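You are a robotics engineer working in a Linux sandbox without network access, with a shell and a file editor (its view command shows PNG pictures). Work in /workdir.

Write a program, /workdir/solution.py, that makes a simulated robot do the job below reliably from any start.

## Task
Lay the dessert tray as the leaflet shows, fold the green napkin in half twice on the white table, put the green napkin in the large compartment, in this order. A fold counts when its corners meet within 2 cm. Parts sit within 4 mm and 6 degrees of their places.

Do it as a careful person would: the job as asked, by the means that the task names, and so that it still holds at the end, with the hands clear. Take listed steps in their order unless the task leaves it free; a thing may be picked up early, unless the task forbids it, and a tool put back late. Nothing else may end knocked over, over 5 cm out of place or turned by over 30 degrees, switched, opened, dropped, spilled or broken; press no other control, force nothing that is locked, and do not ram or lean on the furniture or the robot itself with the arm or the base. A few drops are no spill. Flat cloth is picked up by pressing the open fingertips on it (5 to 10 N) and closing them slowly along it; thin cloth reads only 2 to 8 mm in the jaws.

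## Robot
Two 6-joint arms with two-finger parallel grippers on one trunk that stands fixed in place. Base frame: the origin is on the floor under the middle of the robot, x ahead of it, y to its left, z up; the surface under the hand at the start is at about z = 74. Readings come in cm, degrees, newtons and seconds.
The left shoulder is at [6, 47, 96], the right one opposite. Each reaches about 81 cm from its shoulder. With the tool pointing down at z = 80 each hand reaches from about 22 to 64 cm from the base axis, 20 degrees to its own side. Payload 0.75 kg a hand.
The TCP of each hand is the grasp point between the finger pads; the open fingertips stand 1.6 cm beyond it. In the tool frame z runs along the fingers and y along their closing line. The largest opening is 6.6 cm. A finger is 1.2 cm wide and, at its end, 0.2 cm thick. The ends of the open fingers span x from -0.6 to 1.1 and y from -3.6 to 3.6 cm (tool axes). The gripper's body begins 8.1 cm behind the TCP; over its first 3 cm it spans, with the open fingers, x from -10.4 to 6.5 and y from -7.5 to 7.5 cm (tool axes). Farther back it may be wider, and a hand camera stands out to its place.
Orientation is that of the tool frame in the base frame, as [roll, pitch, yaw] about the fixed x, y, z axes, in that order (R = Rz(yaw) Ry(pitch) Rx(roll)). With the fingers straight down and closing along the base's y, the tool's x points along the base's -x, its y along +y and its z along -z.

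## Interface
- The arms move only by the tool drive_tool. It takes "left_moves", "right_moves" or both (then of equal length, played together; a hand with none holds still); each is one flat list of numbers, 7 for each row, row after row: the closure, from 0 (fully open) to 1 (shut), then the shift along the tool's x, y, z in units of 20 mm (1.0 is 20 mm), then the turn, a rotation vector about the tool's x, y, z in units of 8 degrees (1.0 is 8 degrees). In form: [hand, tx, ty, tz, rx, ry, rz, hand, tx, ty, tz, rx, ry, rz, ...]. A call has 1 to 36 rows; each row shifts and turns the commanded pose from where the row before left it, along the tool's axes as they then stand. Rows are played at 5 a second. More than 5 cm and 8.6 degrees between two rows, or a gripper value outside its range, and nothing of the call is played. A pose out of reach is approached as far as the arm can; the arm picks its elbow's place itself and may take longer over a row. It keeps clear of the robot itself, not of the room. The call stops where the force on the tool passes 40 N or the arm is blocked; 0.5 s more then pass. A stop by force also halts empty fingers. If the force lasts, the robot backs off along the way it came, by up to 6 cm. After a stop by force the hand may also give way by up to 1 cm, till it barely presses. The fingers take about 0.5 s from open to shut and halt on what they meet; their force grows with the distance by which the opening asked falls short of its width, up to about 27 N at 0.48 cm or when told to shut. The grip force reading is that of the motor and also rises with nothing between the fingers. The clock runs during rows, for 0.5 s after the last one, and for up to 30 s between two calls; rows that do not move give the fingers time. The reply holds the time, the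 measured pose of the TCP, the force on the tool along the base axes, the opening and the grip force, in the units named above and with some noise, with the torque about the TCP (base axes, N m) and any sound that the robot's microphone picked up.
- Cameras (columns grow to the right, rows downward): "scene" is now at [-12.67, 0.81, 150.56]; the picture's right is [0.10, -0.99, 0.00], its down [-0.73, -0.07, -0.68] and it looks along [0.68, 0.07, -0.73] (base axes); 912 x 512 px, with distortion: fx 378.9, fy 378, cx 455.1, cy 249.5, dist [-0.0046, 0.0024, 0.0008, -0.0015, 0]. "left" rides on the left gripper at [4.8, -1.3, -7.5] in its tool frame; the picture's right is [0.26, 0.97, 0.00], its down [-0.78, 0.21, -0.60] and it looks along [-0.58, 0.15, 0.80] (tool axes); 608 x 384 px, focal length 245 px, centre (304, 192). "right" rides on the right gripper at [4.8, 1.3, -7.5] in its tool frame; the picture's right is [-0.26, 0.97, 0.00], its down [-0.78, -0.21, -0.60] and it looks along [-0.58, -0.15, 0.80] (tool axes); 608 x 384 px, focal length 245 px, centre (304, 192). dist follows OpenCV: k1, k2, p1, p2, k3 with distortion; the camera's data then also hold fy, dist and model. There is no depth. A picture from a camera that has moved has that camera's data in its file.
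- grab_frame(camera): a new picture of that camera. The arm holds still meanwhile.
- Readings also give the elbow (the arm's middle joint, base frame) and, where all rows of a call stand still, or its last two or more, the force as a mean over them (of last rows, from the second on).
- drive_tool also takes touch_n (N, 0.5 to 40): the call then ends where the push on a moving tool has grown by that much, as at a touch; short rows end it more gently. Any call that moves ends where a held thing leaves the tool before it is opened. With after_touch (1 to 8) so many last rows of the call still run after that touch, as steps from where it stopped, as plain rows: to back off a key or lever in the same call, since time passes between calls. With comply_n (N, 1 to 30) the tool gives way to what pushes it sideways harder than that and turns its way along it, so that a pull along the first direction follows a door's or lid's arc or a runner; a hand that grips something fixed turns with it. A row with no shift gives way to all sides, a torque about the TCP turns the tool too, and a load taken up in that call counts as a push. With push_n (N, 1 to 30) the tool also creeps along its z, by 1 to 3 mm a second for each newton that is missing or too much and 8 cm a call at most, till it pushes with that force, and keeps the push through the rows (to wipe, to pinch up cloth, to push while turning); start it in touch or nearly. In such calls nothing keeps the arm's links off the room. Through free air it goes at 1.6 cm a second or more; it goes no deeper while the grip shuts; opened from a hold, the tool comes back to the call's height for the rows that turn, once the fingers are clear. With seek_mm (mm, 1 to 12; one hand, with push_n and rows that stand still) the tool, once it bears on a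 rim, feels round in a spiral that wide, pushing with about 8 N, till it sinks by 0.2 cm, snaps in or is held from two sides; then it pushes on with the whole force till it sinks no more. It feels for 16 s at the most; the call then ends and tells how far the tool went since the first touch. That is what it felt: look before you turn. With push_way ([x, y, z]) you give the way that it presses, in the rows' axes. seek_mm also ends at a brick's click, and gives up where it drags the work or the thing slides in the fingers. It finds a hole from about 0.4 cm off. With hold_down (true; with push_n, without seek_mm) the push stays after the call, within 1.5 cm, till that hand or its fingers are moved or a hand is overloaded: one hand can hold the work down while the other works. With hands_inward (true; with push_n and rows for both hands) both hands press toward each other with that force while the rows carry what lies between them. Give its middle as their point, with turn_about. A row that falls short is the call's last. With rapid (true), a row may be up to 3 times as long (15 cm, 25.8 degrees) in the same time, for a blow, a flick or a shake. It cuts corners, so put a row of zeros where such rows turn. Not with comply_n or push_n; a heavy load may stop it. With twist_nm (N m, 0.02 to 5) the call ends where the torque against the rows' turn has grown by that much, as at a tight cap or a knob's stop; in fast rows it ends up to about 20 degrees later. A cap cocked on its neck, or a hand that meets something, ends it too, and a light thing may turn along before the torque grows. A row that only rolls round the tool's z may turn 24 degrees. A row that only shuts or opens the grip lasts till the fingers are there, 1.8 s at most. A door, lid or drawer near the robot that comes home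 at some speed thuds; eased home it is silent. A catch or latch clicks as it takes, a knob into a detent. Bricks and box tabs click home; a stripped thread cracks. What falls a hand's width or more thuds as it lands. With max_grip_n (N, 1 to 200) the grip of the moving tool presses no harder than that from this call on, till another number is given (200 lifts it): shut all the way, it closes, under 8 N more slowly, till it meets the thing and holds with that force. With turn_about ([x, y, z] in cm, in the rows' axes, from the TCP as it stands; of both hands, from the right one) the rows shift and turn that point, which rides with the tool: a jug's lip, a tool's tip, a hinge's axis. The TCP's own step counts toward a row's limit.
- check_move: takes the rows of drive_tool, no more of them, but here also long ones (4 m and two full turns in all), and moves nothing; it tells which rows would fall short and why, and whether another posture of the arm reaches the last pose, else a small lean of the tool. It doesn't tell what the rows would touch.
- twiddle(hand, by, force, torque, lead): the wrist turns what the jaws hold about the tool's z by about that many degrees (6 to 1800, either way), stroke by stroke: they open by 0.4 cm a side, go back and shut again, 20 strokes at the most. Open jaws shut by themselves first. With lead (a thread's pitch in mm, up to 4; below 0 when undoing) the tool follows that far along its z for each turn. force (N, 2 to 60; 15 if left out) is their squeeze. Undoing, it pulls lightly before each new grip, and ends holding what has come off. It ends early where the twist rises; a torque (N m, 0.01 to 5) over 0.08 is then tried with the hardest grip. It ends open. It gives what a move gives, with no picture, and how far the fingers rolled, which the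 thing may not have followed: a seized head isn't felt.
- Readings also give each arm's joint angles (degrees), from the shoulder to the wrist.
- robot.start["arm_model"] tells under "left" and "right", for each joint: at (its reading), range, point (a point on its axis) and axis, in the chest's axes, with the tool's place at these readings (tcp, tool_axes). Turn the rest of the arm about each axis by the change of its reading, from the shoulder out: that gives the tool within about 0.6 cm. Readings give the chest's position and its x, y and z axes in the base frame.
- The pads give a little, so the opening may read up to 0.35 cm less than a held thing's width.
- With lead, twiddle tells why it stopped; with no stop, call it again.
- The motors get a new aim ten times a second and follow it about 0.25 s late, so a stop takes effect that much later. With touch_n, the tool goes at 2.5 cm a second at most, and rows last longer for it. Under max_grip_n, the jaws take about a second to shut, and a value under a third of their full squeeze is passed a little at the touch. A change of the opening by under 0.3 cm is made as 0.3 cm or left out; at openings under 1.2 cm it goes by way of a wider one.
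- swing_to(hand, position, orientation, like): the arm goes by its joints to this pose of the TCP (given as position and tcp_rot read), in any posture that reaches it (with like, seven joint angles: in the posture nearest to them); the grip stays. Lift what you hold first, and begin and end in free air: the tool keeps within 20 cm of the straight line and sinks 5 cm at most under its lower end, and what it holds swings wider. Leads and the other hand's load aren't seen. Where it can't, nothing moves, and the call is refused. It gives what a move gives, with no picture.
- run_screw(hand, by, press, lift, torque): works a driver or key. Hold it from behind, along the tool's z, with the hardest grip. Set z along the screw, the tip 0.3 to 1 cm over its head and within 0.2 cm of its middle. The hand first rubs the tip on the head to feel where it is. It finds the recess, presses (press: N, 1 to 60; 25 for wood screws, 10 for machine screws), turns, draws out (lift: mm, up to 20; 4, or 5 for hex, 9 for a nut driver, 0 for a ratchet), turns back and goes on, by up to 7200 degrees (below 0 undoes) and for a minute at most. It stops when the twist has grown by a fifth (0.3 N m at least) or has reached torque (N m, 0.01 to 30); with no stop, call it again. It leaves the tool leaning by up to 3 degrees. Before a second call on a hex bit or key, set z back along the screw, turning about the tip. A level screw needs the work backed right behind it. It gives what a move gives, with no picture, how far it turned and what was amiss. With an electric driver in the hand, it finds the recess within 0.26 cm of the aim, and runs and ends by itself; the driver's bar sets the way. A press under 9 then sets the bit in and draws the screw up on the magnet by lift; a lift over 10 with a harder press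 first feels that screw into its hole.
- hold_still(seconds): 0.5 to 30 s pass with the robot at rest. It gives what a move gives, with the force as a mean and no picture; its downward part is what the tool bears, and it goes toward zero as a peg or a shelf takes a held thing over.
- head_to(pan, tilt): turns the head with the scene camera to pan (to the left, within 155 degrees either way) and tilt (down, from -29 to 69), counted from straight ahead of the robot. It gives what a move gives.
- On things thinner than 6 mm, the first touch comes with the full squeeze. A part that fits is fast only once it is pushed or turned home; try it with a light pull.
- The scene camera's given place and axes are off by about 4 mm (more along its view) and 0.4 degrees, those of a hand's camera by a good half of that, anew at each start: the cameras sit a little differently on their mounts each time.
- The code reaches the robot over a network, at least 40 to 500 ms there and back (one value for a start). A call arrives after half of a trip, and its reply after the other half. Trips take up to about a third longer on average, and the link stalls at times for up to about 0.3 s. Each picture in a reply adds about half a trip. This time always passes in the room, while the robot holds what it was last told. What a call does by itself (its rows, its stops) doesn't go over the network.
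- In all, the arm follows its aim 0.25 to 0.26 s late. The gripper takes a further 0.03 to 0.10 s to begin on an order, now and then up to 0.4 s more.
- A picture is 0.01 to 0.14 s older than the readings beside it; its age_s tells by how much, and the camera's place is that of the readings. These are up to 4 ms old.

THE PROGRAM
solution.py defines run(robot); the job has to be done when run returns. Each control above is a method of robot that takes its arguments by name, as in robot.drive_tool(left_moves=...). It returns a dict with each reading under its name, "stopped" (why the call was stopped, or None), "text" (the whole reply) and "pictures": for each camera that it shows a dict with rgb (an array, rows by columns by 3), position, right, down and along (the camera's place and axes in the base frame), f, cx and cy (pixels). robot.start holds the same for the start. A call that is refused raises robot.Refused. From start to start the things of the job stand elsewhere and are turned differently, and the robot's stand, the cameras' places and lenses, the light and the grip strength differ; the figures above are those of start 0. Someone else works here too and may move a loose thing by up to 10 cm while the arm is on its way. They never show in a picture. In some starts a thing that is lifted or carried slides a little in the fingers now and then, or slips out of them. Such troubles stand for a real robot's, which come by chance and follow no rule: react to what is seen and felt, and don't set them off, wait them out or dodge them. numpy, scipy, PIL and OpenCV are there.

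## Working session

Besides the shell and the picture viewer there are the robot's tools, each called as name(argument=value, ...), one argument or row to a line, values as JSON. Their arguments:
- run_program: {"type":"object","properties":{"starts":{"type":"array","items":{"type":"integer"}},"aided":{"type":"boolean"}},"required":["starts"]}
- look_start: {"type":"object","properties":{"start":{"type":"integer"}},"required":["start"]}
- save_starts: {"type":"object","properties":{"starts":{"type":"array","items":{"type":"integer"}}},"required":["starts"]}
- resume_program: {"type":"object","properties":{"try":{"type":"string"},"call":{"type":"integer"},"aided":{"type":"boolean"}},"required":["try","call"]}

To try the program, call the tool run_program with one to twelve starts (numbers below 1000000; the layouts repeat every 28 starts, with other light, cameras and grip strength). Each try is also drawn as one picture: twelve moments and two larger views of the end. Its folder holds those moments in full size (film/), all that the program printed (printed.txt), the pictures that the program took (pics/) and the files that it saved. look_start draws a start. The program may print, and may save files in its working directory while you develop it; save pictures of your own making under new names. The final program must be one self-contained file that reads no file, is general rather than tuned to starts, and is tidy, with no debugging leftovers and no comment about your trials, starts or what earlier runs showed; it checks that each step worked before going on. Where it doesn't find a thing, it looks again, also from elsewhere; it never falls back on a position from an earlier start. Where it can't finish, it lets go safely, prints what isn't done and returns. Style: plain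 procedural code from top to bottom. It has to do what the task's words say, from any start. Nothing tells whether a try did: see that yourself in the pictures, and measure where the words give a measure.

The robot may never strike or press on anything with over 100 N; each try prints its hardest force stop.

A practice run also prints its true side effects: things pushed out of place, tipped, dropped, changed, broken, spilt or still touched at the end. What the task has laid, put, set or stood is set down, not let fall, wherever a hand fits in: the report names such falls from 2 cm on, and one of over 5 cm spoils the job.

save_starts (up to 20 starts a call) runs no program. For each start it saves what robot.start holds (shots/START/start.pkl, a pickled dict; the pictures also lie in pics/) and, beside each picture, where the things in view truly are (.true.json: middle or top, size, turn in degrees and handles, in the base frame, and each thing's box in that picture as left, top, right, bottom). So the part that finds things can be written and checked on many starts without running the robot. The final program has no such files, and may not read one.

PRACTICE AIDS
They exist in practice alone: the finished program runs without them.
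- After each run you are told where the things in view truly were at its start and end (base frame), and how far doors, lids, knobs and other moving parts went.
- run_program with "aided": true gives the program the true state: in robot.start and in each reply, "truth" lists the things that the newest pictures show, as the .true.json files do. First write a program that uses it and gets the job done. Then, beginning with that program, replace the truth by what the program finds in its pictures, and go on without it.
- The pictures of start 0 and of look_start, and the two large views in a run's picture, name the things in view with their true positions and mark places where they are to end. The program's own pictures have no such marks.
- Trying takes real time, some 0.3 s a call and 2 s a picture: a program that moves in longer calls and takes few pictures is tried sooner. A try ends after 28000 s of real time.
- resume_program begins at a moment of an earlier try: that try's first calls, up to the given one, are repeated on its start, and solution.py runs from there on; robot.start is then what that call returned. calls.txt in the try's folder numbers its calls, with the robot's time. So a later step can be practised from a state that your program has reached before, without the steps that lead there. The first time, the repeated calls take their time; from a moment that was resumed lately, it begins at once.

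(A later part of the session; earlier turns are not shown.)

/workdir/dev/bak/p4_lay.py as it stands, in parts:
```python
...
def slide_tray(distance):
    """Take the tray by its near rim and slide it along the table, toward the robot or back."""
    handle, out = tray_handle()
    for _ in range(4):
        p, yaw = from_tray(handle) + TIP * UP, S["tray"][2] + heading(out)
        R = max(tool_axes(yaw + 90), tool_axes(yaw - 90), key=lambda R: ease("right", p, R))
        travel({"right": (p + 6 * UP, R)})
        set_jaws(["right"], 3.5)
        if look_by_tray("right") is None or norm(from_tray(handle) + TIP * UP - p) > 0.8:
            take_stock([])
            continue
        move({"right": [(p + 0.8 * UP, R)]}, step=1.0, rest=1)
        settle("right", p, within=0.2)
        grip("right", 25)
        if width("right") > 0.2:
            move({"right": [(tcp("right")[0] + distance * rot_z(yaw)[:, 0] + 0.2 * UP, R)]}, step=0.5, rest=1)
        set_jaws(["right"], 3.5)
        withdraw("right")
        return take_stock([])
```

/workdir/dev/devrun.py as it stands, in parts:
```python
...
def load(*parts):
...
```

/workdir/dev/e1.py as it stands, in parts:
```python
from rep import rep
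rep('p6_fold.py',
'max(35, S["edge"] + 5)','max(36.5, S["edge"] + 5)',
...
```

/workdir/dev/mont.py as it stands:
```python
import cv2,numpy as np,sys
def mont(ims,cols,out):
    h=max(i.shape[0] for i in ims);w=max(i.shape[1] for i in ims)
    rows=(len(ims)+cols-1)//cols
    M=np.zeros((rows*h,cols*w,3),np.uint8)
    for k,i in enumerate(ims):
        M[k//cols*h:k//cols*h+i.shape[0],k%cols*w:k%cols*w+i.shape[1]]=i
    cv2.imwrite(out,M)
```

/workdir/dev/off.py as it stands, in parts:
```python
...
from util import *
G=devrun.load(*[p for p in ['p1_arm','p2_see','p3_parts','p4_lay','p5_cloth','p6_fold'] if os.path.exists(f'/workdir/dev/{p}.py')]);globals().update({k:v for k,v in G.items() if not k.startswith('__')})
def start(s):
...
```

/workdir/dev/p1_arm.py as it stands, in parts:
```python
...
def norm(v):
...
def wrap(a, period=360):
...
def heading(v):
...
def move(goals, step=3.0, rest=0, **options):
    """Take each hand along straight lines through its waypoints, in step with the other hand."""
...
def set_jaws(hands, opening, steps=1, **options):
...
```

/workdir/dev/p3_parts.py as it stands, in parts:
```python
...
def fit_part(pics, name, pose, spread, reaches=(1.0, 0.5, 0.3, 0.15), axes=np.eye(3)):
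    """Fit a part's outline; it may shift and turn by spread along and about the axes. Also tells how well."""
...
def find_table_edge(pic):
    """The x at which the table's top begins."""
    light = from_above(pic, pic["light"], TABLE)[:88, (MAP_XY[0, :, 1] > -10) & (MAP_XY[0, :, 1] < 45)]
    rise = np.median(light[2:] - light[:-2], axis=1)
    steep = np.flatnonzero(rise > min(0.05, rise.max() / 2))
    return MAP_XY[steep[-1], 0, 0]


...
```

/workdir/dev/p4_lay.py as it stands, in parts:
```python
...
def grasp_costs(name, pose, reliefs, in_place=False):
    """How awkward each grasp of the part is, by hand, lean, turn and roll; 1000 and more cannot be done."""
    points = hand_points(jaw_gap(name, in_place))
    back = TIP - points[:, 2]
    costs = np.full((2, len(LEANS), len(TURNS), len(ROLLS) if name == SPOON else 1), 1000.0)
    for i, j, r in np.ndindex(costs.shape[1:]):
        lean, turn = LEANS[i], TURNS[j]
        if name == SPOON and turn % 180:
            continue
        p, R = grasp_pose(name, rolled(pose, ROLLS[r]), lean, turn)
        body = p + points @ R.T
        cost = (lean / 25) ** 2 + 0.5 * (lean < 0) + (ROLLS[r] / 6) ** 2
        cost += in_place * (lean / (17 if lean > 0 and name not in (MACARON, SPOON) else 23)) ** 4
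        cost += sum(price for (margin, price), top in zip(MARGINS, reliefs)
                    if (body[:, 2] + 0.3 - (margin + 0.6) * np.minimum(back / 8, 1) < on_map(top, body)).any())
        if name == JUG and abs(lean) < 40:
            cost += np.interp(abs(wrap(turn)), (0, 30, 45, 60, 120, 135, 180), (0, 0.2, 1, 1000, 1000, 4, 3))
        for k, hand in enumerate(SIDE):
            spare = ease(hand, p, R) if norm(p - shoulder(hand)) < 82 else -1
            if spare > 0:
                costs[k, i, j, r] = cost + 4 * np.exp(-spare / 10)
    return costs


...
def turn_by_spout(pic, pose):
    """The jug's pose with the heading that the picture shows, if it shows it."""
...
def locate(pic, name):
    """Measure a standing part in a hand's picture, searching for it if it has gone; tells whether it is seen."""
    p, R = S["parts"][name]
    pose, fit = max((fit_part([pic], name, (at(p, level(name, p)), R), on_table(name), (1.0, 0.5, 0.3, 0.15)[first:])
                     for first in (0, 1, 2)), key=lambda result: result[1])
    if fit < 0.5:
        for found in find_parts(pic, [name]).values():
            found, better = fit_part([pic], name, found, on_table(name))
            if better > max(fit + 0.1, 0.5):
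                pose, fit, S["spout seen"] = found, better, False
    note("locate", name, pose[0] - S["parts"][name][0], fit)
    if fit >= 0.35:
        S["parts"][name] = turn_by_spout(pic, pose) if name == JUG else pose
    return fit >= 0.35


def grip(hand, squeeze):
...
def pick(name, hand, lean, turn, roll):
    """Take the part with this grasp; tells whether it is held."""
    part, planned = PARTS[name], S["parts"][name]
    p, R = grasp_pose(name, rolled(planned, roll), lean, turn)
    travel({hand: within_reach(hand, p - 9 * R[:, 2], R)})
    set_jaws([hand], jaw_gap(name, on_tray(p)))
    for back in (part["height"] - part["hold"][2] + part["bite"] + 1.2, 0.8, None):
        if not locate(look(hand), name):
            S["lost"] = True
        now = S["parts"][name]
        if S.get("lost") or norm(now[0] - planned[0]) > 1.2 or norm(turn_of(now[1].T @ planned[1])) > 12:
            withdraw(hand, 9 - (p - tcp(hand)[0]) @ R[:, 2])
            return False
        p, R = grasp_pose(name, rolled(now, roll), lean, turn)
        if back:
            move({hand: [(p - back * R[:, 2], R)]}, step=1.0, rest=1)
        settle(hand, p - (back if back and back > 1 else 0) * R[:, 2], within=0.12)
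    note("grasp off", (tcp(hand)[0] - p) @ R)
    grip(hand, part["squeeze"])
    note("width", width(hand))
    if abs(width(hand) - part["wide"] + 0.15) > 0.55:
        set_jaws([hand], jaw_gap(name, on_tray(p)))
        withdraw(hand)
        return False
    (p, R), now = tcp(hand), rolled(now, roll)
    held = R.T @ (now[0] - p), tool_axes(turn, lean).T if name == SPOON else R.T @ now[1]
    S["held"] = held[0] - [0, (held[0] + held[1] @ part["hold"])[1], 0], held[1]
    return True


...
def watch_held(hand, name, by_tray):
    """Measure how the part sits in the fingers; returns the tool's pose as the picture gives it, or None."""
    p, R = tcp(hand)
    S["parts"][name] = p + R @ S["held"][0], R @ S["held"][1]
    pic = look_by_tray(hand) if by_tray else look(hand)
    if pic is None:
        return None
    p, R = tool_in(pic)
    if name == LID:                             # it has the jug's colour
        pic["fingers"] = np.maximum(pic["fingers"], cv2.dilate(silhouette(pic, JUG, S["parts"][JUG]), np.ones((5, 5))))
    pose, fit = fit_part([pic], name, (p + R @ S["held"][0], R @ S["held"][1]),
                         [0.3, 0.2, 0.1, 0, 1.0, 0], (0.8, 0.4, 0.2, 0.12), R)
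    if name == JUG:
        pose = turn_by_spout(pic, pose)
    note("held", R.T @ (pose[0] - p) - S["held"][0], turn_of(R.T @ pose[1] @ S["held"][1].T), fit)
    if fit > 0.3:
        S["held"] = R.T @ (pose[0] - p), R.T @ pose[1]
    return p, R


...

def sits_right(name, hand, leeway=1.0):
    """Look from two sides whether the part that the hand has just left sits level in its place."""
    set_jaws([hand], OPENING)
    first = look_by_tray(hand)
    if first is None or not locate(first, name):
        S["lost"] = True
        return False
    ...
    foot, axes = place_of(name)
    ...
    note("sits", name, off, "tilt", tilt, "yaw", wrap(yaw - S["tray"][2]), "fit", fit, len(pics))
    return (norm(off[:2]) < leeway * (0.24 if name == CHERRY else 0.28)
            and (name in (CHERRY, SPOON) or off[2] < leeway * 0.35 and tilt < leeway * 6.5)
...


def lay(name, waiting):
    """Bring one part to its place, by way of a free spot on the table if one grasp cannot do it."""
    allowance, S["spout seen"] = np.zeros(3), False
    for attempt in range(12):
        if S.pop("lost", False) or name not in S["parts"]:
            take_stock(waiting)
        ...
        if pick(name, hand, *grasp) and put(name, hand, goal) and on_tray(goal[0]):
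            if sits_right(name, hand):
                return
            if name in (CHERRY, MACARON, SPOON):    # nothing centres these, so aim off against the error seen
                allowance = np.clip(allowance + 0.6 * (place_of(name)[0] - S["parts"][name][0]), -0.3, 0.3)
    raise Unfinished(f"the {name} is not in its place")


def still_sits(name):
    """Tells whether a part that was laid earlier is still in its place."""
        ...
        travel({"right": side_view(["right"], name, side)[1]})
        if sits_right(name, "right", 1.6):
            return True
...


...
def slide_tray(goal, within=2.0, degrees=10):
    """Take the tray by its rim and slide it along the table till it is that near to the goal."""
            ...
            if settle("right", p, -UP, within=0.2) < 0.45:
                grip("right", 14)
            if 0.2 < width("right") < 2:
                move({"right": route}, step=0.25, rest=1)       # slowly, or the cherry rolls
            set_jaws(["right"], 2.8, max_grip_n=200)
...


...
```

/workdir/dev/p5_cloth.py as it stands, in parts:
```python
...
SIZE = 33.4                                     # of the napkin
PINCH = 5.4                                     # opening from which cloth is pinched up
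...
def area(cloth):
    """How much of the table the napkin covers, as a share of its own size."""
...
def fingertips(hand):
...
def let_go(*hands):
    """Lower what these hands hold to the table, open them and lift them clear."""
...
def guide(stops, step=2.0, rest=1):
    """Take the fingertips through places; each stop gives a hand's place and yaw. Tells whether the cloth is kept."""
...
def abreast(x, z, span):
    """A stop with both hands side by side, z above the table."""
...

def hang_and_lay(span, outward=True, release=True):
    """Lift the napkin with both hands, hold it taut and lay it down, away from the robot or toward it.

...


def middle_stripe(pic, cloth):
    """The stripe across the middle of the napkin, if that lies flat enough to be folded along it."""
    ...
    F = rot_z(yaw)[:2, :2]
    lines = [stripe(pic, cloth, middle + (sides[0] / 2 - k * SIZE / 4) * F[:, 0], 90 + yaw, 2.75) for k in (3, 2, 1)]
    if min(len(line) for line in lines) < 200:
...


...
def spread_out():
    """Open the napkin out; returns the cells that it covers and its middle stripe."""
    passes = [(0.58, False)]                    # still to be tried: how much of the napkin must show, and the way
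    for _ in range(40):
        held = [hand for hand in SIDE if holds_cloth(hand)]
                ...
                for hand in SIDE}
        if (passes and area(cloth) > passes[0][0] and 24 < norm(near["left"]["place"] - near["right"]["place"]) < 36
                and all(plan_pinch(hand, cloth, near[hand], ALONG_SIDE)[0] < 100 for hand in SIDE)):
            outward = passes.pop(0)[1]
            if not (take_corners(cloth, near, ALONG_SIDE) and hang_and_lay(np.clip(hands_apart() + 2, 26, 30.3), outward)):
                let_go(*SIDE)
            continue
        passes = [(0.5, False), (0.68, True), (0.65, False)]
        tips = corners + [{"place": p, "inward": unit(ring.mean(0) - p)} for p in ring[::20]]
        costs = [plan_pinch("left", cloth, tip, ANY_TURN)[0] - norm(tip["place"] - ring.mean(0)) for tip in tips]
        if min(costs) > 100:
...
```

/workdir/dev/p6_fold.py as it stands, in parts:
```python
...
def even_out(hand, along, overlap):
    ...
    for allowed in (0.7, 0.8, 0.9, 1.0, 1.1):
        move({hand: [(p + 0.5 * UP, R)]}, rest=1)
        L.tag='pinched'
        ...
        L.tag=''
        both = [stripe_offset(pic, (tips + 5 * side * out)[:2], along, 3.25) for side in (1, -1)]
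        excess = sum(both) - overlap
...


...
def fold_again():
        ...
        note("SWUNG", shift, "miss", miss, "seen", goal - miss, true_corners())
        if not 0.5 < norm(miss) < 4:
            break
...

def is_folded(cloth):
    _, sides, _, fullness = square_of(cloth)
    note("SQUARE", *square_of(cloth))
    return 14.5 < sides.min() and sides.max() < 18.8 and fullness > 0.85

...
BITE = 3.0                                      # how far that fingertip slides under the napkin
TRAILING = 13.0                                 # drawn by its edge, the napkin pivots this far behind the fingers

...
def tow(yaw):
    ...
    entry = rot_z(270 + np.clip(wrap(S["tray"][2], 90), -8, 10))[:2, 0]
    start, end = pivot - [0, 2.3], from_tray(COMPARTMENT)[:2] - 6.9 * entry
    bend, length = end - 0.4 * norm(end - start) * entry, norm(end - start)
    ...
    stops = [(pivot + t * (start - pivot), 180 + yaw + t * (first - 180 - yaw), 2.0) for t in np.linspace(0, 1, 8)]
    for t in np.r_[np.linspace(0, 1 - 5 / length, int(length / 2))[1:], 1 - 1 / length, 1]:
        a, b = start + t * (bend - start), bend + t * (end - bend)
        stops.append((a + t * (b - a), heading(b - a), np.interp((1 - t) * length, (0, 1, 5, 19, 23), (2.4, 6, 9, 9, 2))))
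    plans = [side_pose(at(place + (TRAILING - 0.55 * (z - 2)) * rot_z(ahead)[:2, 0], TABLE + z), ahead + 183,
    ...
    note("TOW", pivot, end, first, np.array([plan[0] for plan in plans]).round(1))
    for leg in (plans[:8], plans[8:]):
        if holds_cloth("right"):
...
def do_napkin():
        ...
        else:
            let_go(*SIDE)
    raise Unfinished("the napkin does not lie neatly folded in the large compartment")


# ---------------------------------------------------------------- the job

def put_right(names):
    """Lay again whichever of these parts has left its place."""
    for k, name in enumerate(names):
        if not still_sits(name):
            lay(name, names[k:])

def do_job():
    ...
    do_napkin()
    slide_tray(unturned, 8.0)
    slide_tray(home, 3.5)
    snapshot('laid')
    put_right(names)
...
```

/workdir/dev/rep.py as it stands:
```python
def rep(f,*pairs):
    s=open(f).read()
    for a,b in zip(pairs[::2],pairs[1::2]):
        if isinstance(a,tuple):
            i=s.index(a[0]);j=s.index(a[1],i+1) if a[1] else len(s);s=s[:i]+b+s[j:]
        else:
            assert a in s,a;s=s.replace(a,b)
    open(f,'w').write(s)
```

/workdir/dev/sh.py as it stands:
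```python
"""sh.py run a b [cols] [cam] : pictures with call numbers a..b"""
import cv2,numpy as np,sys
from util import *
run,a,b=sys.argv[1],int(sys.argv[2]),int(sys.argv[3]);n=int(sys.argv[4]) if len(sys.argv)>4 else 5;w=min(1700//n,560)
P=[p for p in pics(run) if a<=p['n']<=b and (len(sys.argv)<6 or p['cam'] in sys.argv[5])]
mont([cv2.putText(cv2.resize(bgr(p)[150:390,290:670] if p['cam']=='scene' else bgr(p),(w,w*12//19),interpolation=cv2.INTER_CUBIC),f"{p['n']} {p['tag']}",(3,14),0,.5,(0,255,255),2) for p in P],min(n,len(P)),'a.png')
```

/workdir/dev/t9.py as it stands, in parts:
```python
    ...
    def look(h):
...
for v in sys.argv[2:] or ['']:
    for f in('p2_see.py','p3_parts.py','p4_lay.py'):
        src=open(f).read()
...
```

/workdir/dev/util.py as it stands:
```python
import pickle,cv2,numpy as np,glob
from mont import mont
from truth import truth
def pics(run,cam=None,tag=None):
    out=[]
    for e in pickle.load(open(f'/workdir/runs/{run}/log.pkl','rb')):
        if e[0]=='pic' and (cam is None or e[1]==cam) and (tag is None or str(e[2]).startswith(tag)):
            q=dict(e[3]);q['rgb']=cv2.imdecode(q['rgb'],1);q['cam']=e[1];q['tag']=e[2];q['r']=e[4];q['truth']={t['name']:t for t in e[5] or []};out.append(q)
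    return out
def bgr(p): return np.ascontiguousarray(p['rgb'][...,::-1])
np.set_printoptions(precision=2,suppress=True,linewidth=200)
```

```bash
cd /workdir/dev; cat > st.py <<'E'
"""st.py run,run.. [cols] [a b]: top views of the napkin states"""
import cv2,numpy as np,sys,pickle,devrun
from util import *
g=devrun.load('p1_arm','p2_see','p3_parts','p4_lay','p5_cloth');S=g['S']
n=int(sys.argv[2]) if len(sys.argv)>2 else 10;a,b=map(int,sys.argv[3:5]) if len(sys.argv)>4 else (0,1e9);o=[]
for run in sys.argv[1].split(','):
    for p in pics(run,'scene','state'):
        if not a<=p['n']<=b: continue
        S.update(pickle.loads(p['S']));S['reply']=p['r'];pic=g['prepare']('scene',p)
        im=np.dstack([g['from_above'](pic,np.float32(c),74.2) for c in np.moveaxis(bgr(p),2,0)]).astype(np.uint8)[10:250,235:505][::-1,::-1]
        w=1700//n;o.append(cv2.putText(cv2.resize(im,(w,w*240//270),interpolation=cv2.INTER_AREA),f"{run.split('t')[-1]}:{p['n']}",(3,12),0,.45,(0,0,255),1))
    o+=[o[0]*0]*(-len(o)%n)
mont(o,n,'a.png')
E
python st.py 058_start1,058_start18,058_start10 10 0 2000; grep -h "STATE\|FLAT\|STRIP\|EVEN\|FOLD\|BORDER" /workdir/runs/058_start1/out.txt /workdir/runs/058_start18/out.txt | cut -c1-100
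```

```text
741 STATE 1209.7 [] 0.25 [([48.0, 15.0], 126), ([60.0, 12.0], 73), ([61.0, 24.0], 120), ([46.0, 36.0
741 FLAT [51.29 22.74] [25.51 15.38] -34.78 0.69
751 STATE 1232.4 [] 0.25 [([48.0, 15.0], 128), ([60.0, 13.0], 80), ([61.0, 23.0], 127), ([49.0, 35.0
751 FLAT [51.68 22.49] [24.74 15.59] -41.19 0.7
761 STATE 1264.8 ['left'] 0.32 [([45.0, 1.0], 73), ([39.0, 19.0], 103)]
773 STATE 1299.8 ['left', 'right'] 0.34 [([46.0, 6.0], 90)]
789 STATE 1338.8 [] 0.39 [([40.0, 3.0], 139), ([61.0, -11.0], 111), ([67.0, -7.0], 98), ([61.0, 13.0
789 FLAT [53.27  0.05] [23.34 25.79] 15.12 0.71
800 STATE 1369.0 ['left'] 0.38 [([45.0, -4.0], 108), ([55.0, 4.0], 131), ([39.0, 12.0], 139)]
812 STATE 1403.1 ['left', 'right'] 0.43 [([41.0, 9.0], 109)]
829 STATE 1442.9 [] 0.57 [([44.0, -4.0], 136), ([58.0, -10.0], 102), ([63.0, -9.0], 90), ([63.0, 21.
829 FLAT [50.22  5.67] [25.11 30.99] -1.15 0.8
845 STATE 1485.6 [] 0.59 [([32.0, -7.0], 117), ([36.0, -12.0], 133), ([48.0, -14.0], 139), ([58.0, 1
845 FLAT [42.43  1.9 ] [27.08 29.31] -12.99 0.82
855 STATE 1513.3 ['left'] 0.35 [([38.0, 1.0], 87), ([33.0, 14.0], 128)]
867 STATE 1542.6 ['left', 'right'] 0.48 [([42.0, 8.0], 118)]
883 STATE 1585.7 [] 0.73 [([37.0, -11.0], 98), ([62.0, -8.0], 101), ([61.0, 21.0], 111), ([36.0, 21.
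883 FLAT [49.29  5.35] [27.36 31.54] 1.76 0.93
883 STRIPE 30.99 0.75 93.14 [5.95 4.44 8.46 8.06]
898 STATE 1624.1 [] 0.73 [([35.0, -6.0], 90), ([59.0, -7.0], 86), ([59.0, 25.0], 102), ([34.0, 25.0]
898 FLAT [46.82  9.67] [25.57 32.97] -1.33 0.95
913 STATE 1665.8 [] 0.62 [([40.0, -3.0], 96), ([63.0, -6.0], 82), ([62.0, 26.0], 89), ([44.0, 27.0],
913 FLAT [51.75 10.12] [23.5  32.75] 0.0 0.88
923 STATE 1698.0 ['left'] 0.31 [([41.0, 3.0], 128), ([47.0, 2.0], 106), ([35.0, 12.0], 88)]
935 STATE 1727.0 ['left', 'right'] 0.31 [([46.0, 12.0], 106)]
601 STATE 1053.0 [] 0.21 [([37.0, 40.0], 106), ([42.0, 30.0], 147), ([44.0, 27.0], 140), ([48.0, 24.
601 FLAT [45.99 36.04] [12.79 22.89] 30.26 0.78
611 STATE 1081.3 ['left'] 0.31 [([25.0, 2.0], 96), ([43.0, 3.0], 90), ([24.0, 6.0], 140)]
621 STATE 1115.0 ['left', 'right'] 0.38 [([37.0, 16.0], 86), ([40.0, 9.0], 128)]
636 STATE 1172.4 [] 0.8 [([29.0, -10.0], 81), ([57.0, -7.0], 100), ([55.0, 24.0], 78), ([26.0, 23.0]
636 FLAT [41.52  7.5 ] [29.19 32.81] 3.12 0.92
636 STRIPE 32.14 1.0 90.38 [ 6.61  9.32 10.34  7.53]
651 STATE 1214.5 [] 0.83 [([26.0, -8.0], 53), ([54.0, -7.0], 92), ([54.0, 25.0], 90), ([27.0, 25.0],
651 FLAT [40.13  9.08] [28.92 33.03] -0.81 0.95
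651 STRIPE 31.85 0.58 89.83 [8.17 8.34 8.28 8.34]
651 FOLD [38.17  9.1 ] 28.88 90.25 56.84 -6.0 [True, True]
654 BORDER [ 0.6 -0.6] [-1. -1.]
664 EVEN left [ 6.5  -6.25] excess 0.2 w 0.19
666 EVEN right [ 5.22 -7.96] excess -1.19 w 0.19
671 EVEN right [ 4.97 -8.  ] excess -1.48 w 0.21
676 EVEN right [ 4.69 -8.01] excess -1.77 w 0.21
681 EVEN right [ 4.7  -8.09] excess -1.84 w 0.21
686 EVEN right [ 4.71 -8.01] excess -1.75 w 0.19
693 STATE 1283.9 [] 0.78 [([25.0, -7.0], 56), ([52.0, -8.0], 97), ([53.0, 24.0], 95), ([27.0, 25.0],
693 FLAT [39.78  8.86] [27.36 33.16] -2.35 0.95
693 STRIPE 32.48 0.74 86.48 [7.61 8.03 6.84 6.36]
708 STATE 1324.5 [] 0.78 [([25.0, -6.0], 108), ([47.0, -10.0], 123), ([54.0, 22.0], 91), ([26.0, 26.
708 FLAT [38.    7.77] [28.94 33.02] -7.77 0.89
708 STRIPE 31.97 0.48 82.02 [5.61 8.35 7.61 8.23]
718 STATE 1357.8 ['left'] 0.34 [([30.0, -2.0], 94), ([45.0, 12.0], 124), ([26.0, 11.0], 112)]
729 STATE 1386.6 ['left', 'right'] 0.42 [([37.0, 8.0], 107)]
744 STATE 1427.8 [] 0.79 [([31.0, -11.0], 104), ([58.0, -6.0], 115), ([56.0, 20.0], 113), ([28.0, 21
744 FLAT [42.56  5.83] [28.55 32.43] 2.49 0.93
744 STRIPE 31.74 0.83 94.29 [ 8.1   8.1  10.59 12.35]
758 STATE 1468.0 [] 0.79 [([25.0, -8.0], 58), ([54.0, -8.0], 86), ([53.0, 24.0], 93), ([28.0, 26.0],
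758 FLAT [40.34  8.39] [29.24 33.11] -1.74 0.89
758 STRIPE 31.9 0.63 91.41 [8.35 5.47 8.61 8.51]
772 STATE 1508.9 [] 0.57 [([35.0, -5.0], 82), ([56.0, -7.0], 103), ([53.0, 27.0], 115), ([39.0, 25.0
772 FLAT [45.75  9.88] [22.   33.75] 0.0 0.84
782 STATE 1542.6 ['left'] 0.32 [([26.0, 8.0], 49), ([32.0, 4.0], 125), ([44.0, 2.0], 85)]
```

View /workdir/dev/a.png

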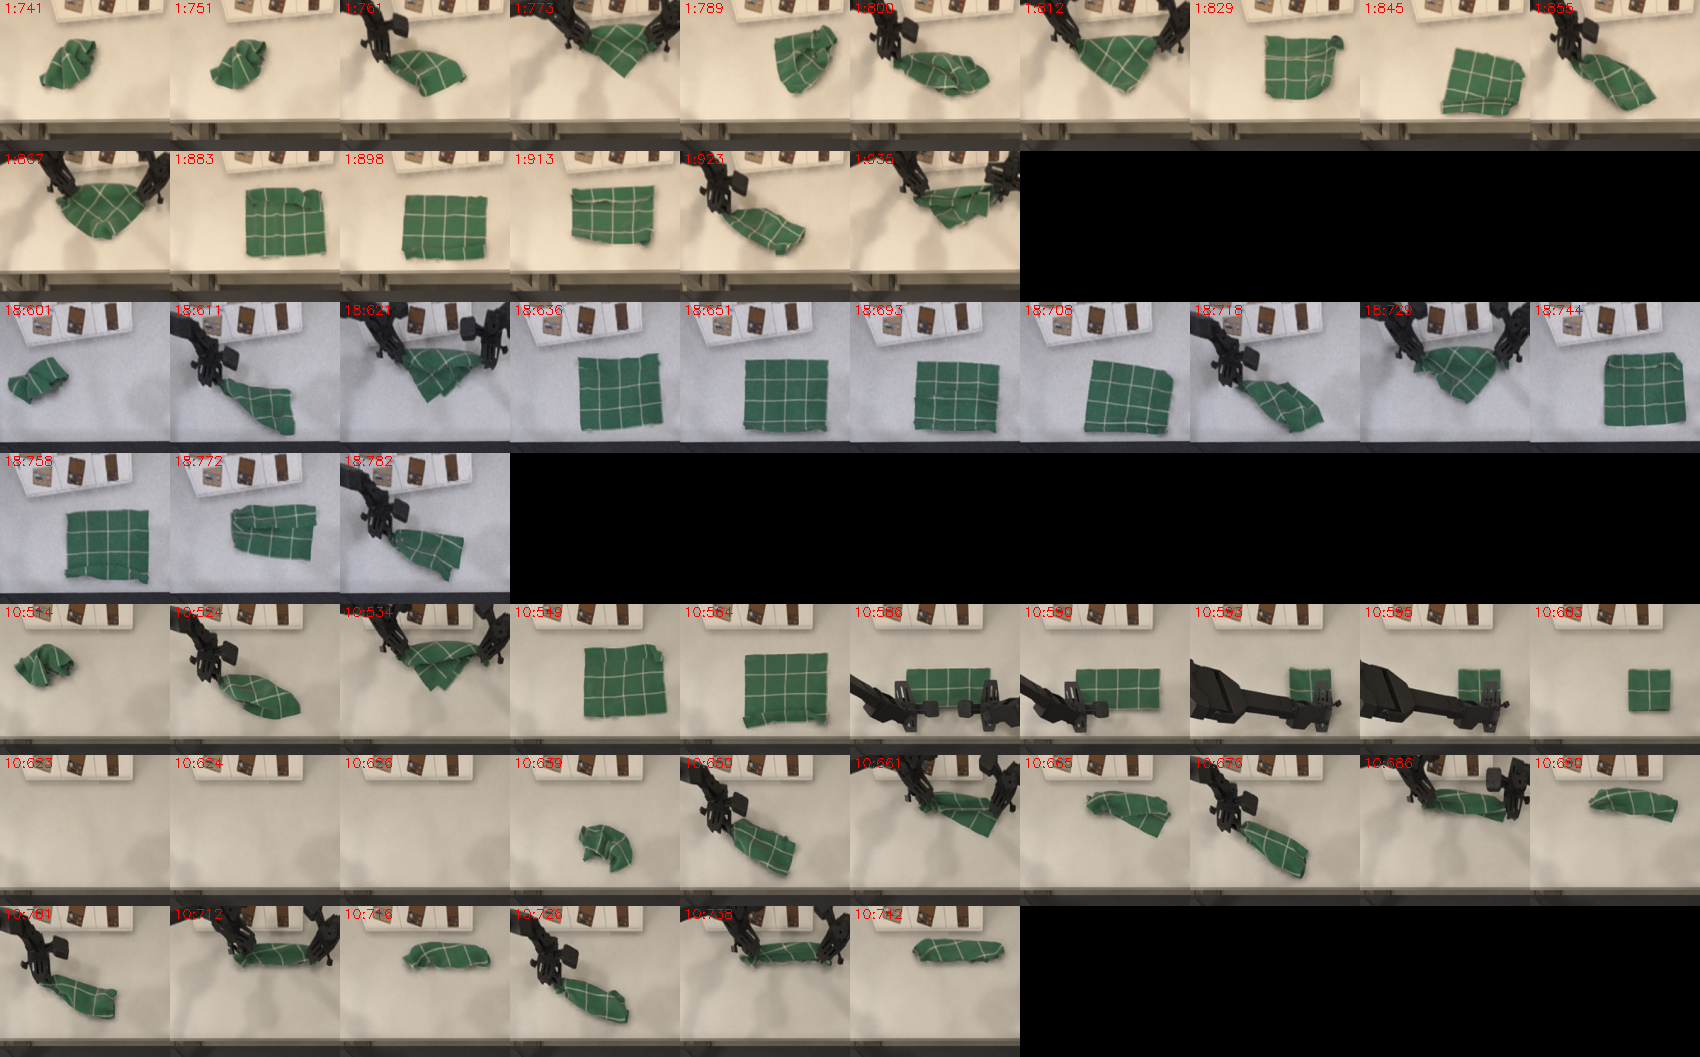

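```bash
cd /workdir/dev; python sh.py 058_start18 652 687 4; grep -n "press" /workdir/runs/058_start18/out.txt | tail -14 | cut -c1-100; python - <<'E'
import pickle
for e in pickle.load(open('/workdir/runs/058_start18/log.pkl','rb')):
    if e[0]!='pic' and 660<=e[4]<=676: print(e[4],e[2][-30:],e[3]['right_force'],e[3]['right_position'],e[3]['right_gripper_width'],e[3]['right_torque'])
E
```

```text
300:642 press right lean 0 f 8.8 [ 0.23 -0.08  0.03]
314:661 press left lean 0 f 10.4 [0.14 0.42 0.12]
315:661 press right lean 8 f 8.3 [ 0.13 -0.08  0.01]
327:698 press left lean -10 f 19.3 [0.11 0.36 0.14]
328:698 press right lean 0 f 7.8 [ 0.38 -0.11  0.03]
334:712 press left lean -10 f 14.1 [0.1  0.1  0.12]
337:723 press right lean 10 f 5.4 [ 0.26 -0.11  0.06]
340:735 press left lean 10 f 7.5 [0.34 0.01 0.18]
346:749 press left lean -10 f 8.8 [0.18 0.24 0.1 ]
347:749 press right lean 0 f 8.6 [ 0.29 -0.19  0.04]
353:763 press left lean -10 f 16.4 [0.01 0.15 0.14]
354:763 press right lean 0 f 6.8 [ 0.09 -0.12  0.04]
358:776 press left lean 0 f 7.2 [-0.05  0.34  0.26]
361:788 press right lean 20 f 7.4 [ 0.42 -0.21  0.05]
660 old_once>press_on>settle>drive [-5.8, -6.4, 4.0] [39.4, -5.35, 76.73] 5.38 [-0.33, 0.24, 0.06]
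661 press_on>move>follow>drive [-4.9, -4.9, 12.3] [39.4, -5.25, 76.02] 5.38 [-0.38, 0.32, 0.11]
662 apkin>fold_once>set_jaws>drive [-3.0, -2.8, 12.1] [39.58, -5.15, 76.02] 0.59 [-0.17, 0.06, 0.04]
663 even_out>move>follow>drive [-11.5, -12.6, 11.7] [39.56, -5.16, 76.03] 0.59 [0.21, -0.28, -0.04]
665 even_out>move>follow>drive [14.6, 15.5, -4.5] [39.44, -5.28, 76.06] 0.19 [-0.27, 0.09, 0.07]
667 once>even_out>sweep_jaws>drive [14.7, 15.0, -2.8] [38.84, -5.39, 76.04] 1.39 [-0.19, 0.25, 0.05]
668 even_out>move>follow>drive [-10.0, -14.3, 13.2] [38.84, -4.91, 76.02] 1.39 [-0.33, 0.27, 0.09]
669 once>even_out>sweep_jaws>drive [-13.9, -14.0, 10.5] [39.1, -4.49, 76.04] 0.21 [0.13, -0.24, -0.03]
670 even_out>move>follow>drive [0.6, 1.3, -4.2] [39.74, -5.44, 76.03] 0.21 [0.32, -0.18, -0.12]
672 once>even_out>sweep_jaws>drive [14.5, 15.0, -5.3] [39.34, -5.67, 76.06] 1.68 [-0.37, 0.2, 0.14]
673 even_out>move>follow>drive [12.1, 7.2, 13.1] [39.1, -5.38, 76.02] 1.66 [-0.38, 0.37, 0.09]
674 once>even_out>sweep_jaws>drive [-12.5, -13.6, 13.4] [38.99, -5.07, 76.02] 0.21 [0.14, -0.27, -0.06]
675 even_out>move>follow>drive [-13.8, -13.7, 8.3] [39.54, -5.14, 76.03] 0.21 [0.2, -0.29, -0.08]
```

View /workdir/dev/a.png

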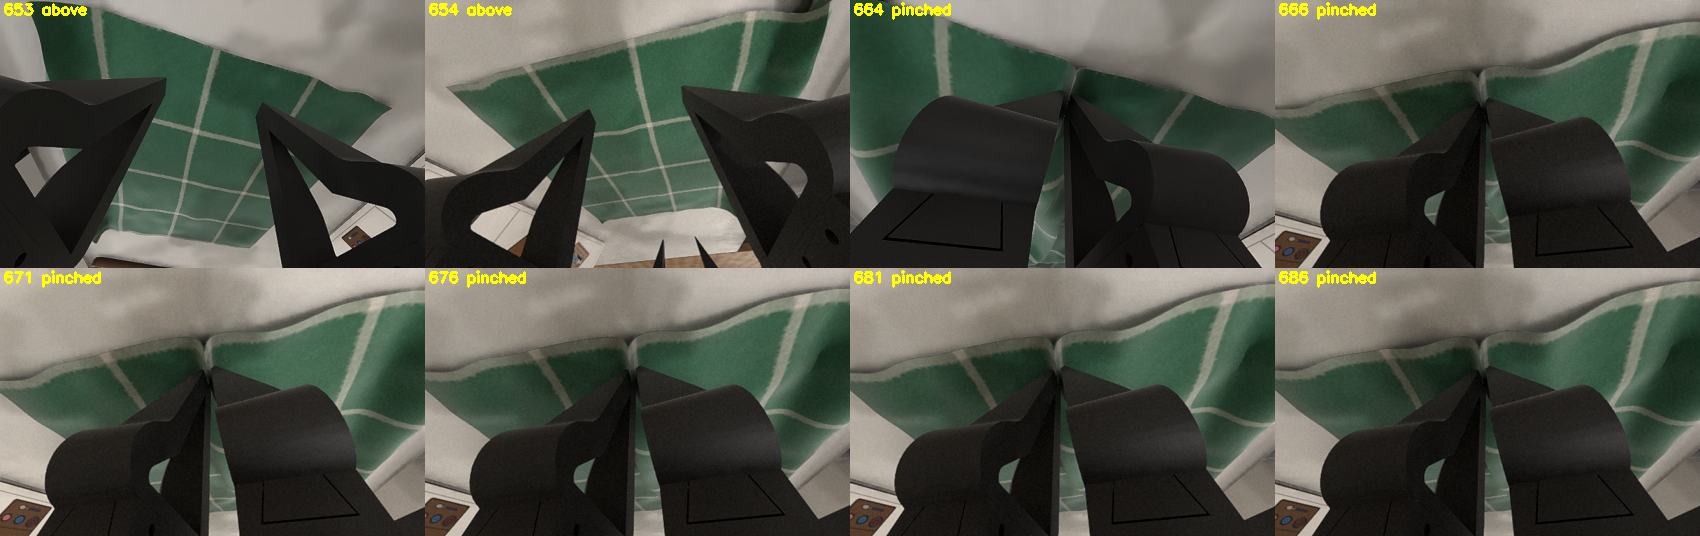

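```bash
cd /workdir/dev; mkdir -p bak/1700; cp p*.py bak/1700/; python - <<'E'
from rep import rep
rep('p5_cloth.py',
 ('def hang_and_lay','def middle_stripe'),
'''def hang_and_lay(span, release=True):
    """Lift the napkin with both hands, hold it taut and lay it down outward, so that its free edge lies nearest."""
    lifted = {hand: (at(fingertips(hand), TABLE + 16), heading(-tcp(hand)[1][:, 0])) for hand in SIDE}
    last = min(S["edge"] + 31, S["far"] - 2)
    first = max(last - 31, 22)
    ok = guide([lifted], 3.0, 0) and guide([abreast(first + 2, 33, span)], 3.0, 3)
    path = [(0, 29), (0.05, 26.3), (0.23, 25), (0.43, 22), (0.65, 16), (0.87, 8), (1, 1.5)]
    ok = ok and guide([abreast(first + share * (last - first), z, span) for share, z in path], 2.5)
    if ok and release:
        set_jaws(SIDE, PINCH, 2)
        guide([abreast(last + 2, 6, span)], 1.5, 0)
    return ok


''',
 'middle + (sides[0] / 2 - k * SIZE / 4) * F[:, 0], 90 + yaw, 2.75) for k in (3, 2, 1)]',
 'middle + (k * SIZE / 4 - sides[0] / 2 - 0.5) * F[:, 0], 90 + yaw, 2.75) for k in (1, 2, 3)]',
 '''    passes = [(0.58, False)]                    # still to be tried: how much of the napkin must show, and the way
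''','''    passes = [0.58, 0.68]                       # by the near corners: how much of the napkin must show for each
    outermost = 1                               # a napkin that stayed doubled is taken by its side, not by a tip
''',
 '''                let_go(*SIDE)
            continue
        line =''','''                let_go(*SIDE)
                outermost = -outermost if len(held) == 2 else outermost
            continue
        line =''',
 'area(cloth) > passes[0][0]','area(cloth) > passes[0]',
 '''            outward = passes.pop(0)[1]
''','''            passes, outermost = passes[1:], 1
''',
 '26, 30.3), outward)','26, 30.3))',
 'passes = [(0.5, False), (0.68, True), (0.65, False)]','passes = [0.5, 0.65, 0.7]',
 '- norm(tip["place"] - ring.mean(0)) for tip in tips]','- outermost * norm(tip["place"] - ring.mean(0))\n                 for tip in tips]',
)
rep('p6_fold.py',
 'move({hand: [(p + 0.5 * UP, R)]}, rest=1)','move({hand: [(p + 0.95 * UP, R)]}, rest=1)',
 'along, 3.25) for side in (1, -1)]','along, 2.5) for side in (1, -1)]',
 'if not 0.5 < norm(miss) < 4','if not 0.7 < norm(miss) < 4',
 'TRAILING = 13.0','TRAILING = 11.0','- 6.9 * entry','- 8.5 * entry',
 '''    for t in np.r_[np.linspace(0, 1 - 5 / length, int(length / 2))[1:], 1 - 1 / length, 1]:''',
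 '''    for t in np.linspace(0, 1, int(length / 2))[1:]:''',
 '(0, 1, 5, 19, 23), (2.4, 6, 9, 9, 2))))','(0, 2, 8, 19, 24), (2.4, 3.5, RAISED, RAISED, 2))))',
 'for leg in (plans[:8], plans[8:]):','for leg in (plans[:8], plans[8:-10], plans[-10:-7], plans[-7:-4], plans[-4:]):',
 'TRAILING = 11.0 ','RAISED = 7.0                                    # height of the fingers that takes the front corners over the rim\nTRAILING = 11.0 ',
 '''def is_folded(cloth):''','''def is_folded(cloth):
    """Tells whether the napkin has the outline of a quarter of itself."""''',
 'return 14.5 < sides.min() and sides.max() < 18.8 and fullness > 0.85','return 14 < sides.min() and sides.max() < 19.8 and fullness > 0.8',
 '''        if not still_sits(name):
            lay(name, names[k:])''','''        if not still_sits(name, within):
            lay(name, names[k:])''',
 '''def put_right(names):
    """Lay again whichever of these parts has left its place."""
''','''def put_right(within):
    """Lay again whichever of the parts that no deep ring holds has left its place."""
    names = [CHERRY, LID, MACARON, SPOON]
''',
 '''    put_right(names)
    set_jaws''','''    if norm(S["tray"] - home) > 2:
        put_right(0.3)
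    set_jaws''',
 '''    slide_tray(unturned, 8.0)
    slide_tray(home, 3.5)
''','''    slide_tray(unturned, 8.0, 22)
    slide_tray(home, 3.5, 22)
''',
 '''    put_right(names)
    park''','''    put_right(0.4)
    park''',
)
rep('p4_lay.py',
 'cost += in_place * (lean / (17 if lean > 0 and name not in (MACARON, SPOON) else 23)) ** 4',
 'cost += in_place * (lean / (12 if name == CHERRY else 17 if lean > 0 and name in (GLASS, JUG, LID) else 23)) ** 4',
 '''    if fit >= 0.35:
        S["parts"][name] = turn_by_spout(pic, pose) if name == JUG else pose
    return fit >= 0.35''','''    if fit < (0.26 if name == CHERRY else 0.35):
        return False
    S["parts"][name] = turn_by_spout(pic, pose) if name == JUG else pose
    return True''',
 '''        if not locate(look(hand), name):
            S["lost"] = True
''','''        if not locate(look(hand), name) and back and back > 1:      # from nearer, the fingers may hide too much
            S["lost"] = True
''',
 ('''    pose, fit = fit_part([pic], name, (p + R @ S["held"][0], R @ S["held"][1]),''','''    if name == JUG:
        pose = turn_by_spout'''),
 '''    fit = -1.0
    for slid in (0, 0.6, 1.2):                  # it may have slid down between the fingers
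        if fit < 0.45:
            found = fit_part([pic], name, (p + R @ S["held"][0] - slid * UP, R @ S["held"][1]),
                             [0.3, 0.2, 0.3 if slid else 0.1, 0, 1.0, 0], (0.8, 0.4, 0.2, 0.12), R)
            pose, fit = found if found[1] > fit + 0.12 else (pose, fit)
''',
 '''        S["held"] = R.T @ (pose[0] - p), R.T @ pose[1]
    return p, R''','''        S["held"] = R.T @ (pose[0] - p) * [1, name != CHERRY, 1], R.T @ pose[1]
    return p, R''',
 'def sits_right(name, hand, leeway=1.0):','def sits_right(name, hand, within):',
 ('    return (norm(off[:2]) < leeway','def lay('),'''    return (norm(off[:2]) < within
            and (name in (CHERRY, SPOON) or off[2] < 1.3 * within and tilt < 24 * within)
            and (name not in (JUG, SPOON) or abs(wrap(yaw - S["tray"][2])) < 13 * within))


''',
 'for attempt in range(12):\n        if S.pop','for attempt in range(16):\n        if S.pop',
 'if sits_right(name, hand):','if sits_right(name, hand, 0.25 + 0.01 * attempt + 0.02 * (name != CHERRY)):',
 'if name in (CHERRY, MACARON, SPOON):    # nothing','if name in (MACARON, SPOON):            # nothing',
 'allowance + 0.6 *','allowance + 0.4 *',
 'def still_sits(name):','def still_sits(name, within):','sits_right(name, "right", 1.6)','sits_right(name, "right", within if name == CHERRY else 0.42)',
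 'grip("right", 14)','grip("right", 25)',
 'move({"right": route}, step=0.25, rest=1)       # slowly, or the cherry rolls','move({"right": [(q - 0.15 * UP, Q) for q, Q in route]}, step=0.4, rest=1)',
)
E
cat mock.py; grep -n "held\|ASIDE\|PLAN" /workdir/runs/058_start21/out.txt | head -20 | cut -c1-140; tail -12 /workdir/runs/058_start9/out.txt | cut -c1-140
```

```text
"""mock.py start run: dry run of the stub with kinematic arms and canned pictures"""
from off import *
import sys,os,itertools
from scipy.spatial.transform import Rotation
s=int(sys.argv[1]);P=pics(sys.argv[2]);seq=[int(a) for a in sys.argv[3:]]
class Mock:
    Refused=RuntimeError
    def __init__(m):
        m.start=pickle.load(open(f'/workdir/shots/{s}/start.pkl','rb'));m.start['truth']=list(truth(s).values());m.r={k:v for k,v in m.start.items() if k!='pictures'};m.r['stopped']=None;m.k=0
    def drive_tool(m,**k):
        for h in SIDE:
            if h+'_moves' not in k: continue
            p=np.array(m.r[h+'_position']);R=Rotation.from_euler('xyz',m.r[h+'_tcp_rot'],degrees=True).as_matrix();rows=np.reshape(k[h+'_moves'],(-1,7));worst=99
            for row in rows: p=p+R@row[1:4]*2;R=R@rot_vec(row[4:]*8);worst=min(worst,ease(h,p,R))
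            if worst<-6: print('  mock: ease',h,round(worst),p)
            m.r={**m.r,h+'_position':list(p),h+'_tcp_rot':list(Rotation.from_matrix(R).as_euler('xyz',degrees=True)),h+'_gripper_width':max(6.6*(1-row[0]),.2),'t':m.r['t']+len(rows)/5+.5}
        return m.r
    def head_to(m,**k): return m.r
    def hold_still(m,**k): return m.r
    def grab_frame(m,camera):
        c=[p for p in P if p['cam']==camera]
        if camera=='scene': p=min(c,key=lambda p:abs(p['n']-seq[min(m.k,len(seq)-1)]));m.k+=1
        else: p=min(c,key=lambda p:100*(p['tag']!='above')+abs(p['n']-seq[min(m.k-1,len(seq)-1)]-3)+0*norm(np.array(p['r'][camera+'_position'])-m.r[camera+'_position']))
        return {**m.r,'pictures':{camera:p}}
os.makedirs(f'/tmp/m_start{s}',exist_ok=True);os.chdir(f'/tmp/m_start{s}');g={};exec(open('/workdir/solution.py').read(),g);g['run'](Mock());print(open('out.txt').read())
3:28 PLAN mousse glass right [  0 165   0] [ 42.21 -33.49  74.6 ]
10:49 held [ 0.57 -0.09  0.03] [ 0.   -0.29  0.  ] 0.28
13:51 held [ 0.58 -0.11  0.03] [ 0.   -0.25  0.  ] 0.26
16:62 held [ 0.41 -0.13  0.05] [ 0.    0.06 -0.  ] 0.29
20:71 held [0.32 0.02 0.06] [ 0.    0.17 -0.  ] 0.41
23:73 held [ 0.04 -0.01  0.06] [ 0.    0.36 -0.  ] 0.37
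26:81 held [ 0.13 -0.08  0.14] [ 0.    0.96 -0.  ] 0.44
30:89 held [0.04 0.05 0.11] [-0.    0.77 -0.  ] 0.7
33:91 held [-0.05  0.05  0.09] [-0.    0.03  0.  ] 0.92
36:101 held [-0.05 -0.01  0.06] [ 0.   -0.09  0.  ] 0.97
40:108 held [-0.08 -0.04 -0.04] [-0.   -0.18  0.  ] 0.97
43:110 held [ 0.02 -0.01 -0.01] [-0.    0.07  0.  ] 0.95
46:115 held [ 0.01  0.01 -0.  ] [-0.    0.25  0.  ] 1.0
50:124 held [-0.02  0.02 -0.08] [-0. -1.  0.] 1.03
53:126 held [-0.03  0.   -0.03] [-0.   -0.31  0.  ] 1.0
56:135 held [-0.02 -0.    0.02] [-0.   -0.15 -0.  ] 1.03
59:140 ASIDE
60:145 held [-0.04  0.    0.02] [-0.   -0.42 -0.  ] 1.06
62:147 held [-0.02 -0.01 -0.  ] [-0.   -0.18 -0.  ] 1.06
64:150 held [-0.02  0.    0.01] [-0.   -0.11 -0.  ] 1.06
                     ^^^^^^^^^^^^^^^^^^^^^^^^^^^^^^^^^^^^^^^^^^^^^^^^^^^^^^
  File "p4_lay.py", line 287, in <genexpr>
    pose, fit = max((fit_part([pic], name, (at(p, level(name, p)), R), on_table(name), (1.0, 0.5, 0.3, 0.15)[first:])
                     ~~~~~~~~^^^^^^^^^^^^^^^^^^^^^^^^^^^^^^^^^^^^^^^^^^^^^^^^^^^^^^^^^^^^^^^^^^^^^^^^^^^^^^^^^^^^^^^^
  File "p3_parts.py", line 126, in fit_part
    matches = [match_part(pic, name, pose_of(x), reach) for pic in pics]
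               ~~~~~~~~~~^^^^^^^^^^^^^^^^^^^^^^^^^^^^^^
  File "p3_parts.py", line 93, in match_part
    pixels, n = project(pic, pose[0] + points @ pose[1].T), normals[:, None]
                                       ~~~~~~~^~~~~~~~~~~
ValueError: matmul: Input operand 1 has a mismatch in its core dimension 0, with gufunc signature (n?,k),(k,m?)->(n?,m?) (size 3 is differen
real 195
```

```bash
cd /workdir/dev; cat off.py; python - <<'E'
from off import *
import pickle
for p in pics('058_start21','right'):
    if 28<p['n']<160:
        S.update(pickle.loads(p['S']));S['reply']=p['r'];q,R=tcp('right');t=p['truth'][GLASS]
        print(p['n'],(np.array(t['centre'])-q)@R,t.get('tilt'),p['r']['right_gripper_width'],p['who'][-25:])
E
sed -n 3,24p /workdir/runs/058_start21/out.txt | cut -c1-130; python sh.py 058_start21 38 52 4
```

```text
"""offline helpers"""
import devrun,types,os
from util import *
G=devrun.load(*[p for p in ['p1_arm','p2_see','p3_parts','p4_lay','p5_cloth','p6_fold'] if os.path.exists(f'/workdir/dev/{p}.py')]);globals().update({k:v for k,v in G.items() if not k.startswith('__')})
def start(s):
    d=pickle.load(open(f'/workdir/shots/{s}/start.pkl','rb'));begin(types.SimpleNamespace(start=d));return d
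def prep(p,restore=False):
    if restore: S.update(pickle.loads(p['S']))
    S['reply']=p['r'];return prepare(p['cam'],p)
G['L']=types.SimpleNamespace(tag='',n='')
32 [ 0.05  0.43 10.65] 0 6.59 do_job>lay>pick>look
36 [-0.08  0.23  5.94] 0 6.59 do_job>lay>pick>look
42 [-0.06  0.28  1.84] 0 6.59 do_job>lay>pick>look
49 [1.17 0.4  3.5 ] 5 5.6 ch_held>look_by_tray>look
51 [1.2  0.46 3.52] 4 5.6 ch_held>look_by_tray>look
62 [1.12 0.22 2.77] 0 5.44 ch_held>look_by_tray>look
71 [1.2  0.17 2.4 ] 1 5.41 ch_held>look_by_tray>look
73 [1.27 0.19 2.51] 1 5.41 ch_held>look_by_tray>look
81 [1.21 0.16 2.45] 2 5.41 ch_held>look_by_tray>look
89 [1.25 0.17 2.38] 1 5.41 ch_held>look_by_tray>look
91 [1.27 0.16 2.48] 2 5.41 ch_held>look_by_tray>look
101 [1.3  0.19 2.43] 2 5.41 ch_held>look_by_tray>look
108 [1.26 0.2  2.19] 1 5.41 ch_held>look_by_tray>look
110 [1.35 0.21 2.26] 1 5.41 ch_held>look_by_tray>look
115 [1.34 0.26 2.18] 1 5.41 ch_held>look_by_tray>look
124 [1.28 0.22 2.19] 1 5.41 ch_held>look_by_tray>look
126 [1.24 0.23 2.15] 1 5.41 ch_held>look_by_tray>look
135 [1.29 0.22 2.23] 1 5.41 ch_held>look_by_tray>look
145 [0.94 0.47 2.25] 1 5.41 put>lower>watch_held>look
147 [0.9  0.48 2.21] 1 5.41 put>lower>watch_held>look
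150 [0.99 0.5  2.2 ] 1 5.41 put>lower>watch_held>look
28 PLAN mousse glass right [  0 165   0] [ 42.21 -33.49  74.6 ]
32 locate mousse glass [-0.19  0.02  0.  ] 0.9
36 locate mousse glass [-0.08  0.01 -0.02] 0.96
42 locate mousse glass [-0.01  0.03  0.05] 0.83
42 grasp off [0.   0.02 0.09]
44 width 5.41
49 matches 70 67 [0.01 0.15 0.08]
49 held [ 0.57 -0.09  0.03] [ 0.   -0.29  0.  ] 0.28
49 put [0.1  0.06 2.36] [ 0.12 -0.21  0.45]
51 matches 63 66 [-0.02  0.19  0.1 ]
51 held [ 0.58 -0.11  0.03] [ 0.   -0.25  0.  ] 0.26
51 put [ 0.31 -0.18  2.01] [-0.09 -0.69  0.01]
62 matches 69 61 [0.19 0.34 0.11]
62 held [ 0.41 -0.13  0.05] [ 0.    0.06 -0.  ] 0.29
62 put [-0.28 -0.32  1.08] [-0.74  0.7  -0.58]
69 down 0.89
71 matches 66 63 [ 0.16 -0.22  0.11]
71 held [0.32 0.02 0.06] [ 0.    0.17 -0.  ] 0.41
71 put [-0.48 -0.04  2.07] [ 1.12  1.09 -0.54]
73 matches 57 56 [ 0.13 -0.22  0.08]
73 held [ 0.04 -0.01  0.06] [ 0.    0.36 -0.  ] 0.37
73 put [-0.1   0.13  1.47] [0.04 0.27 0.42]
```

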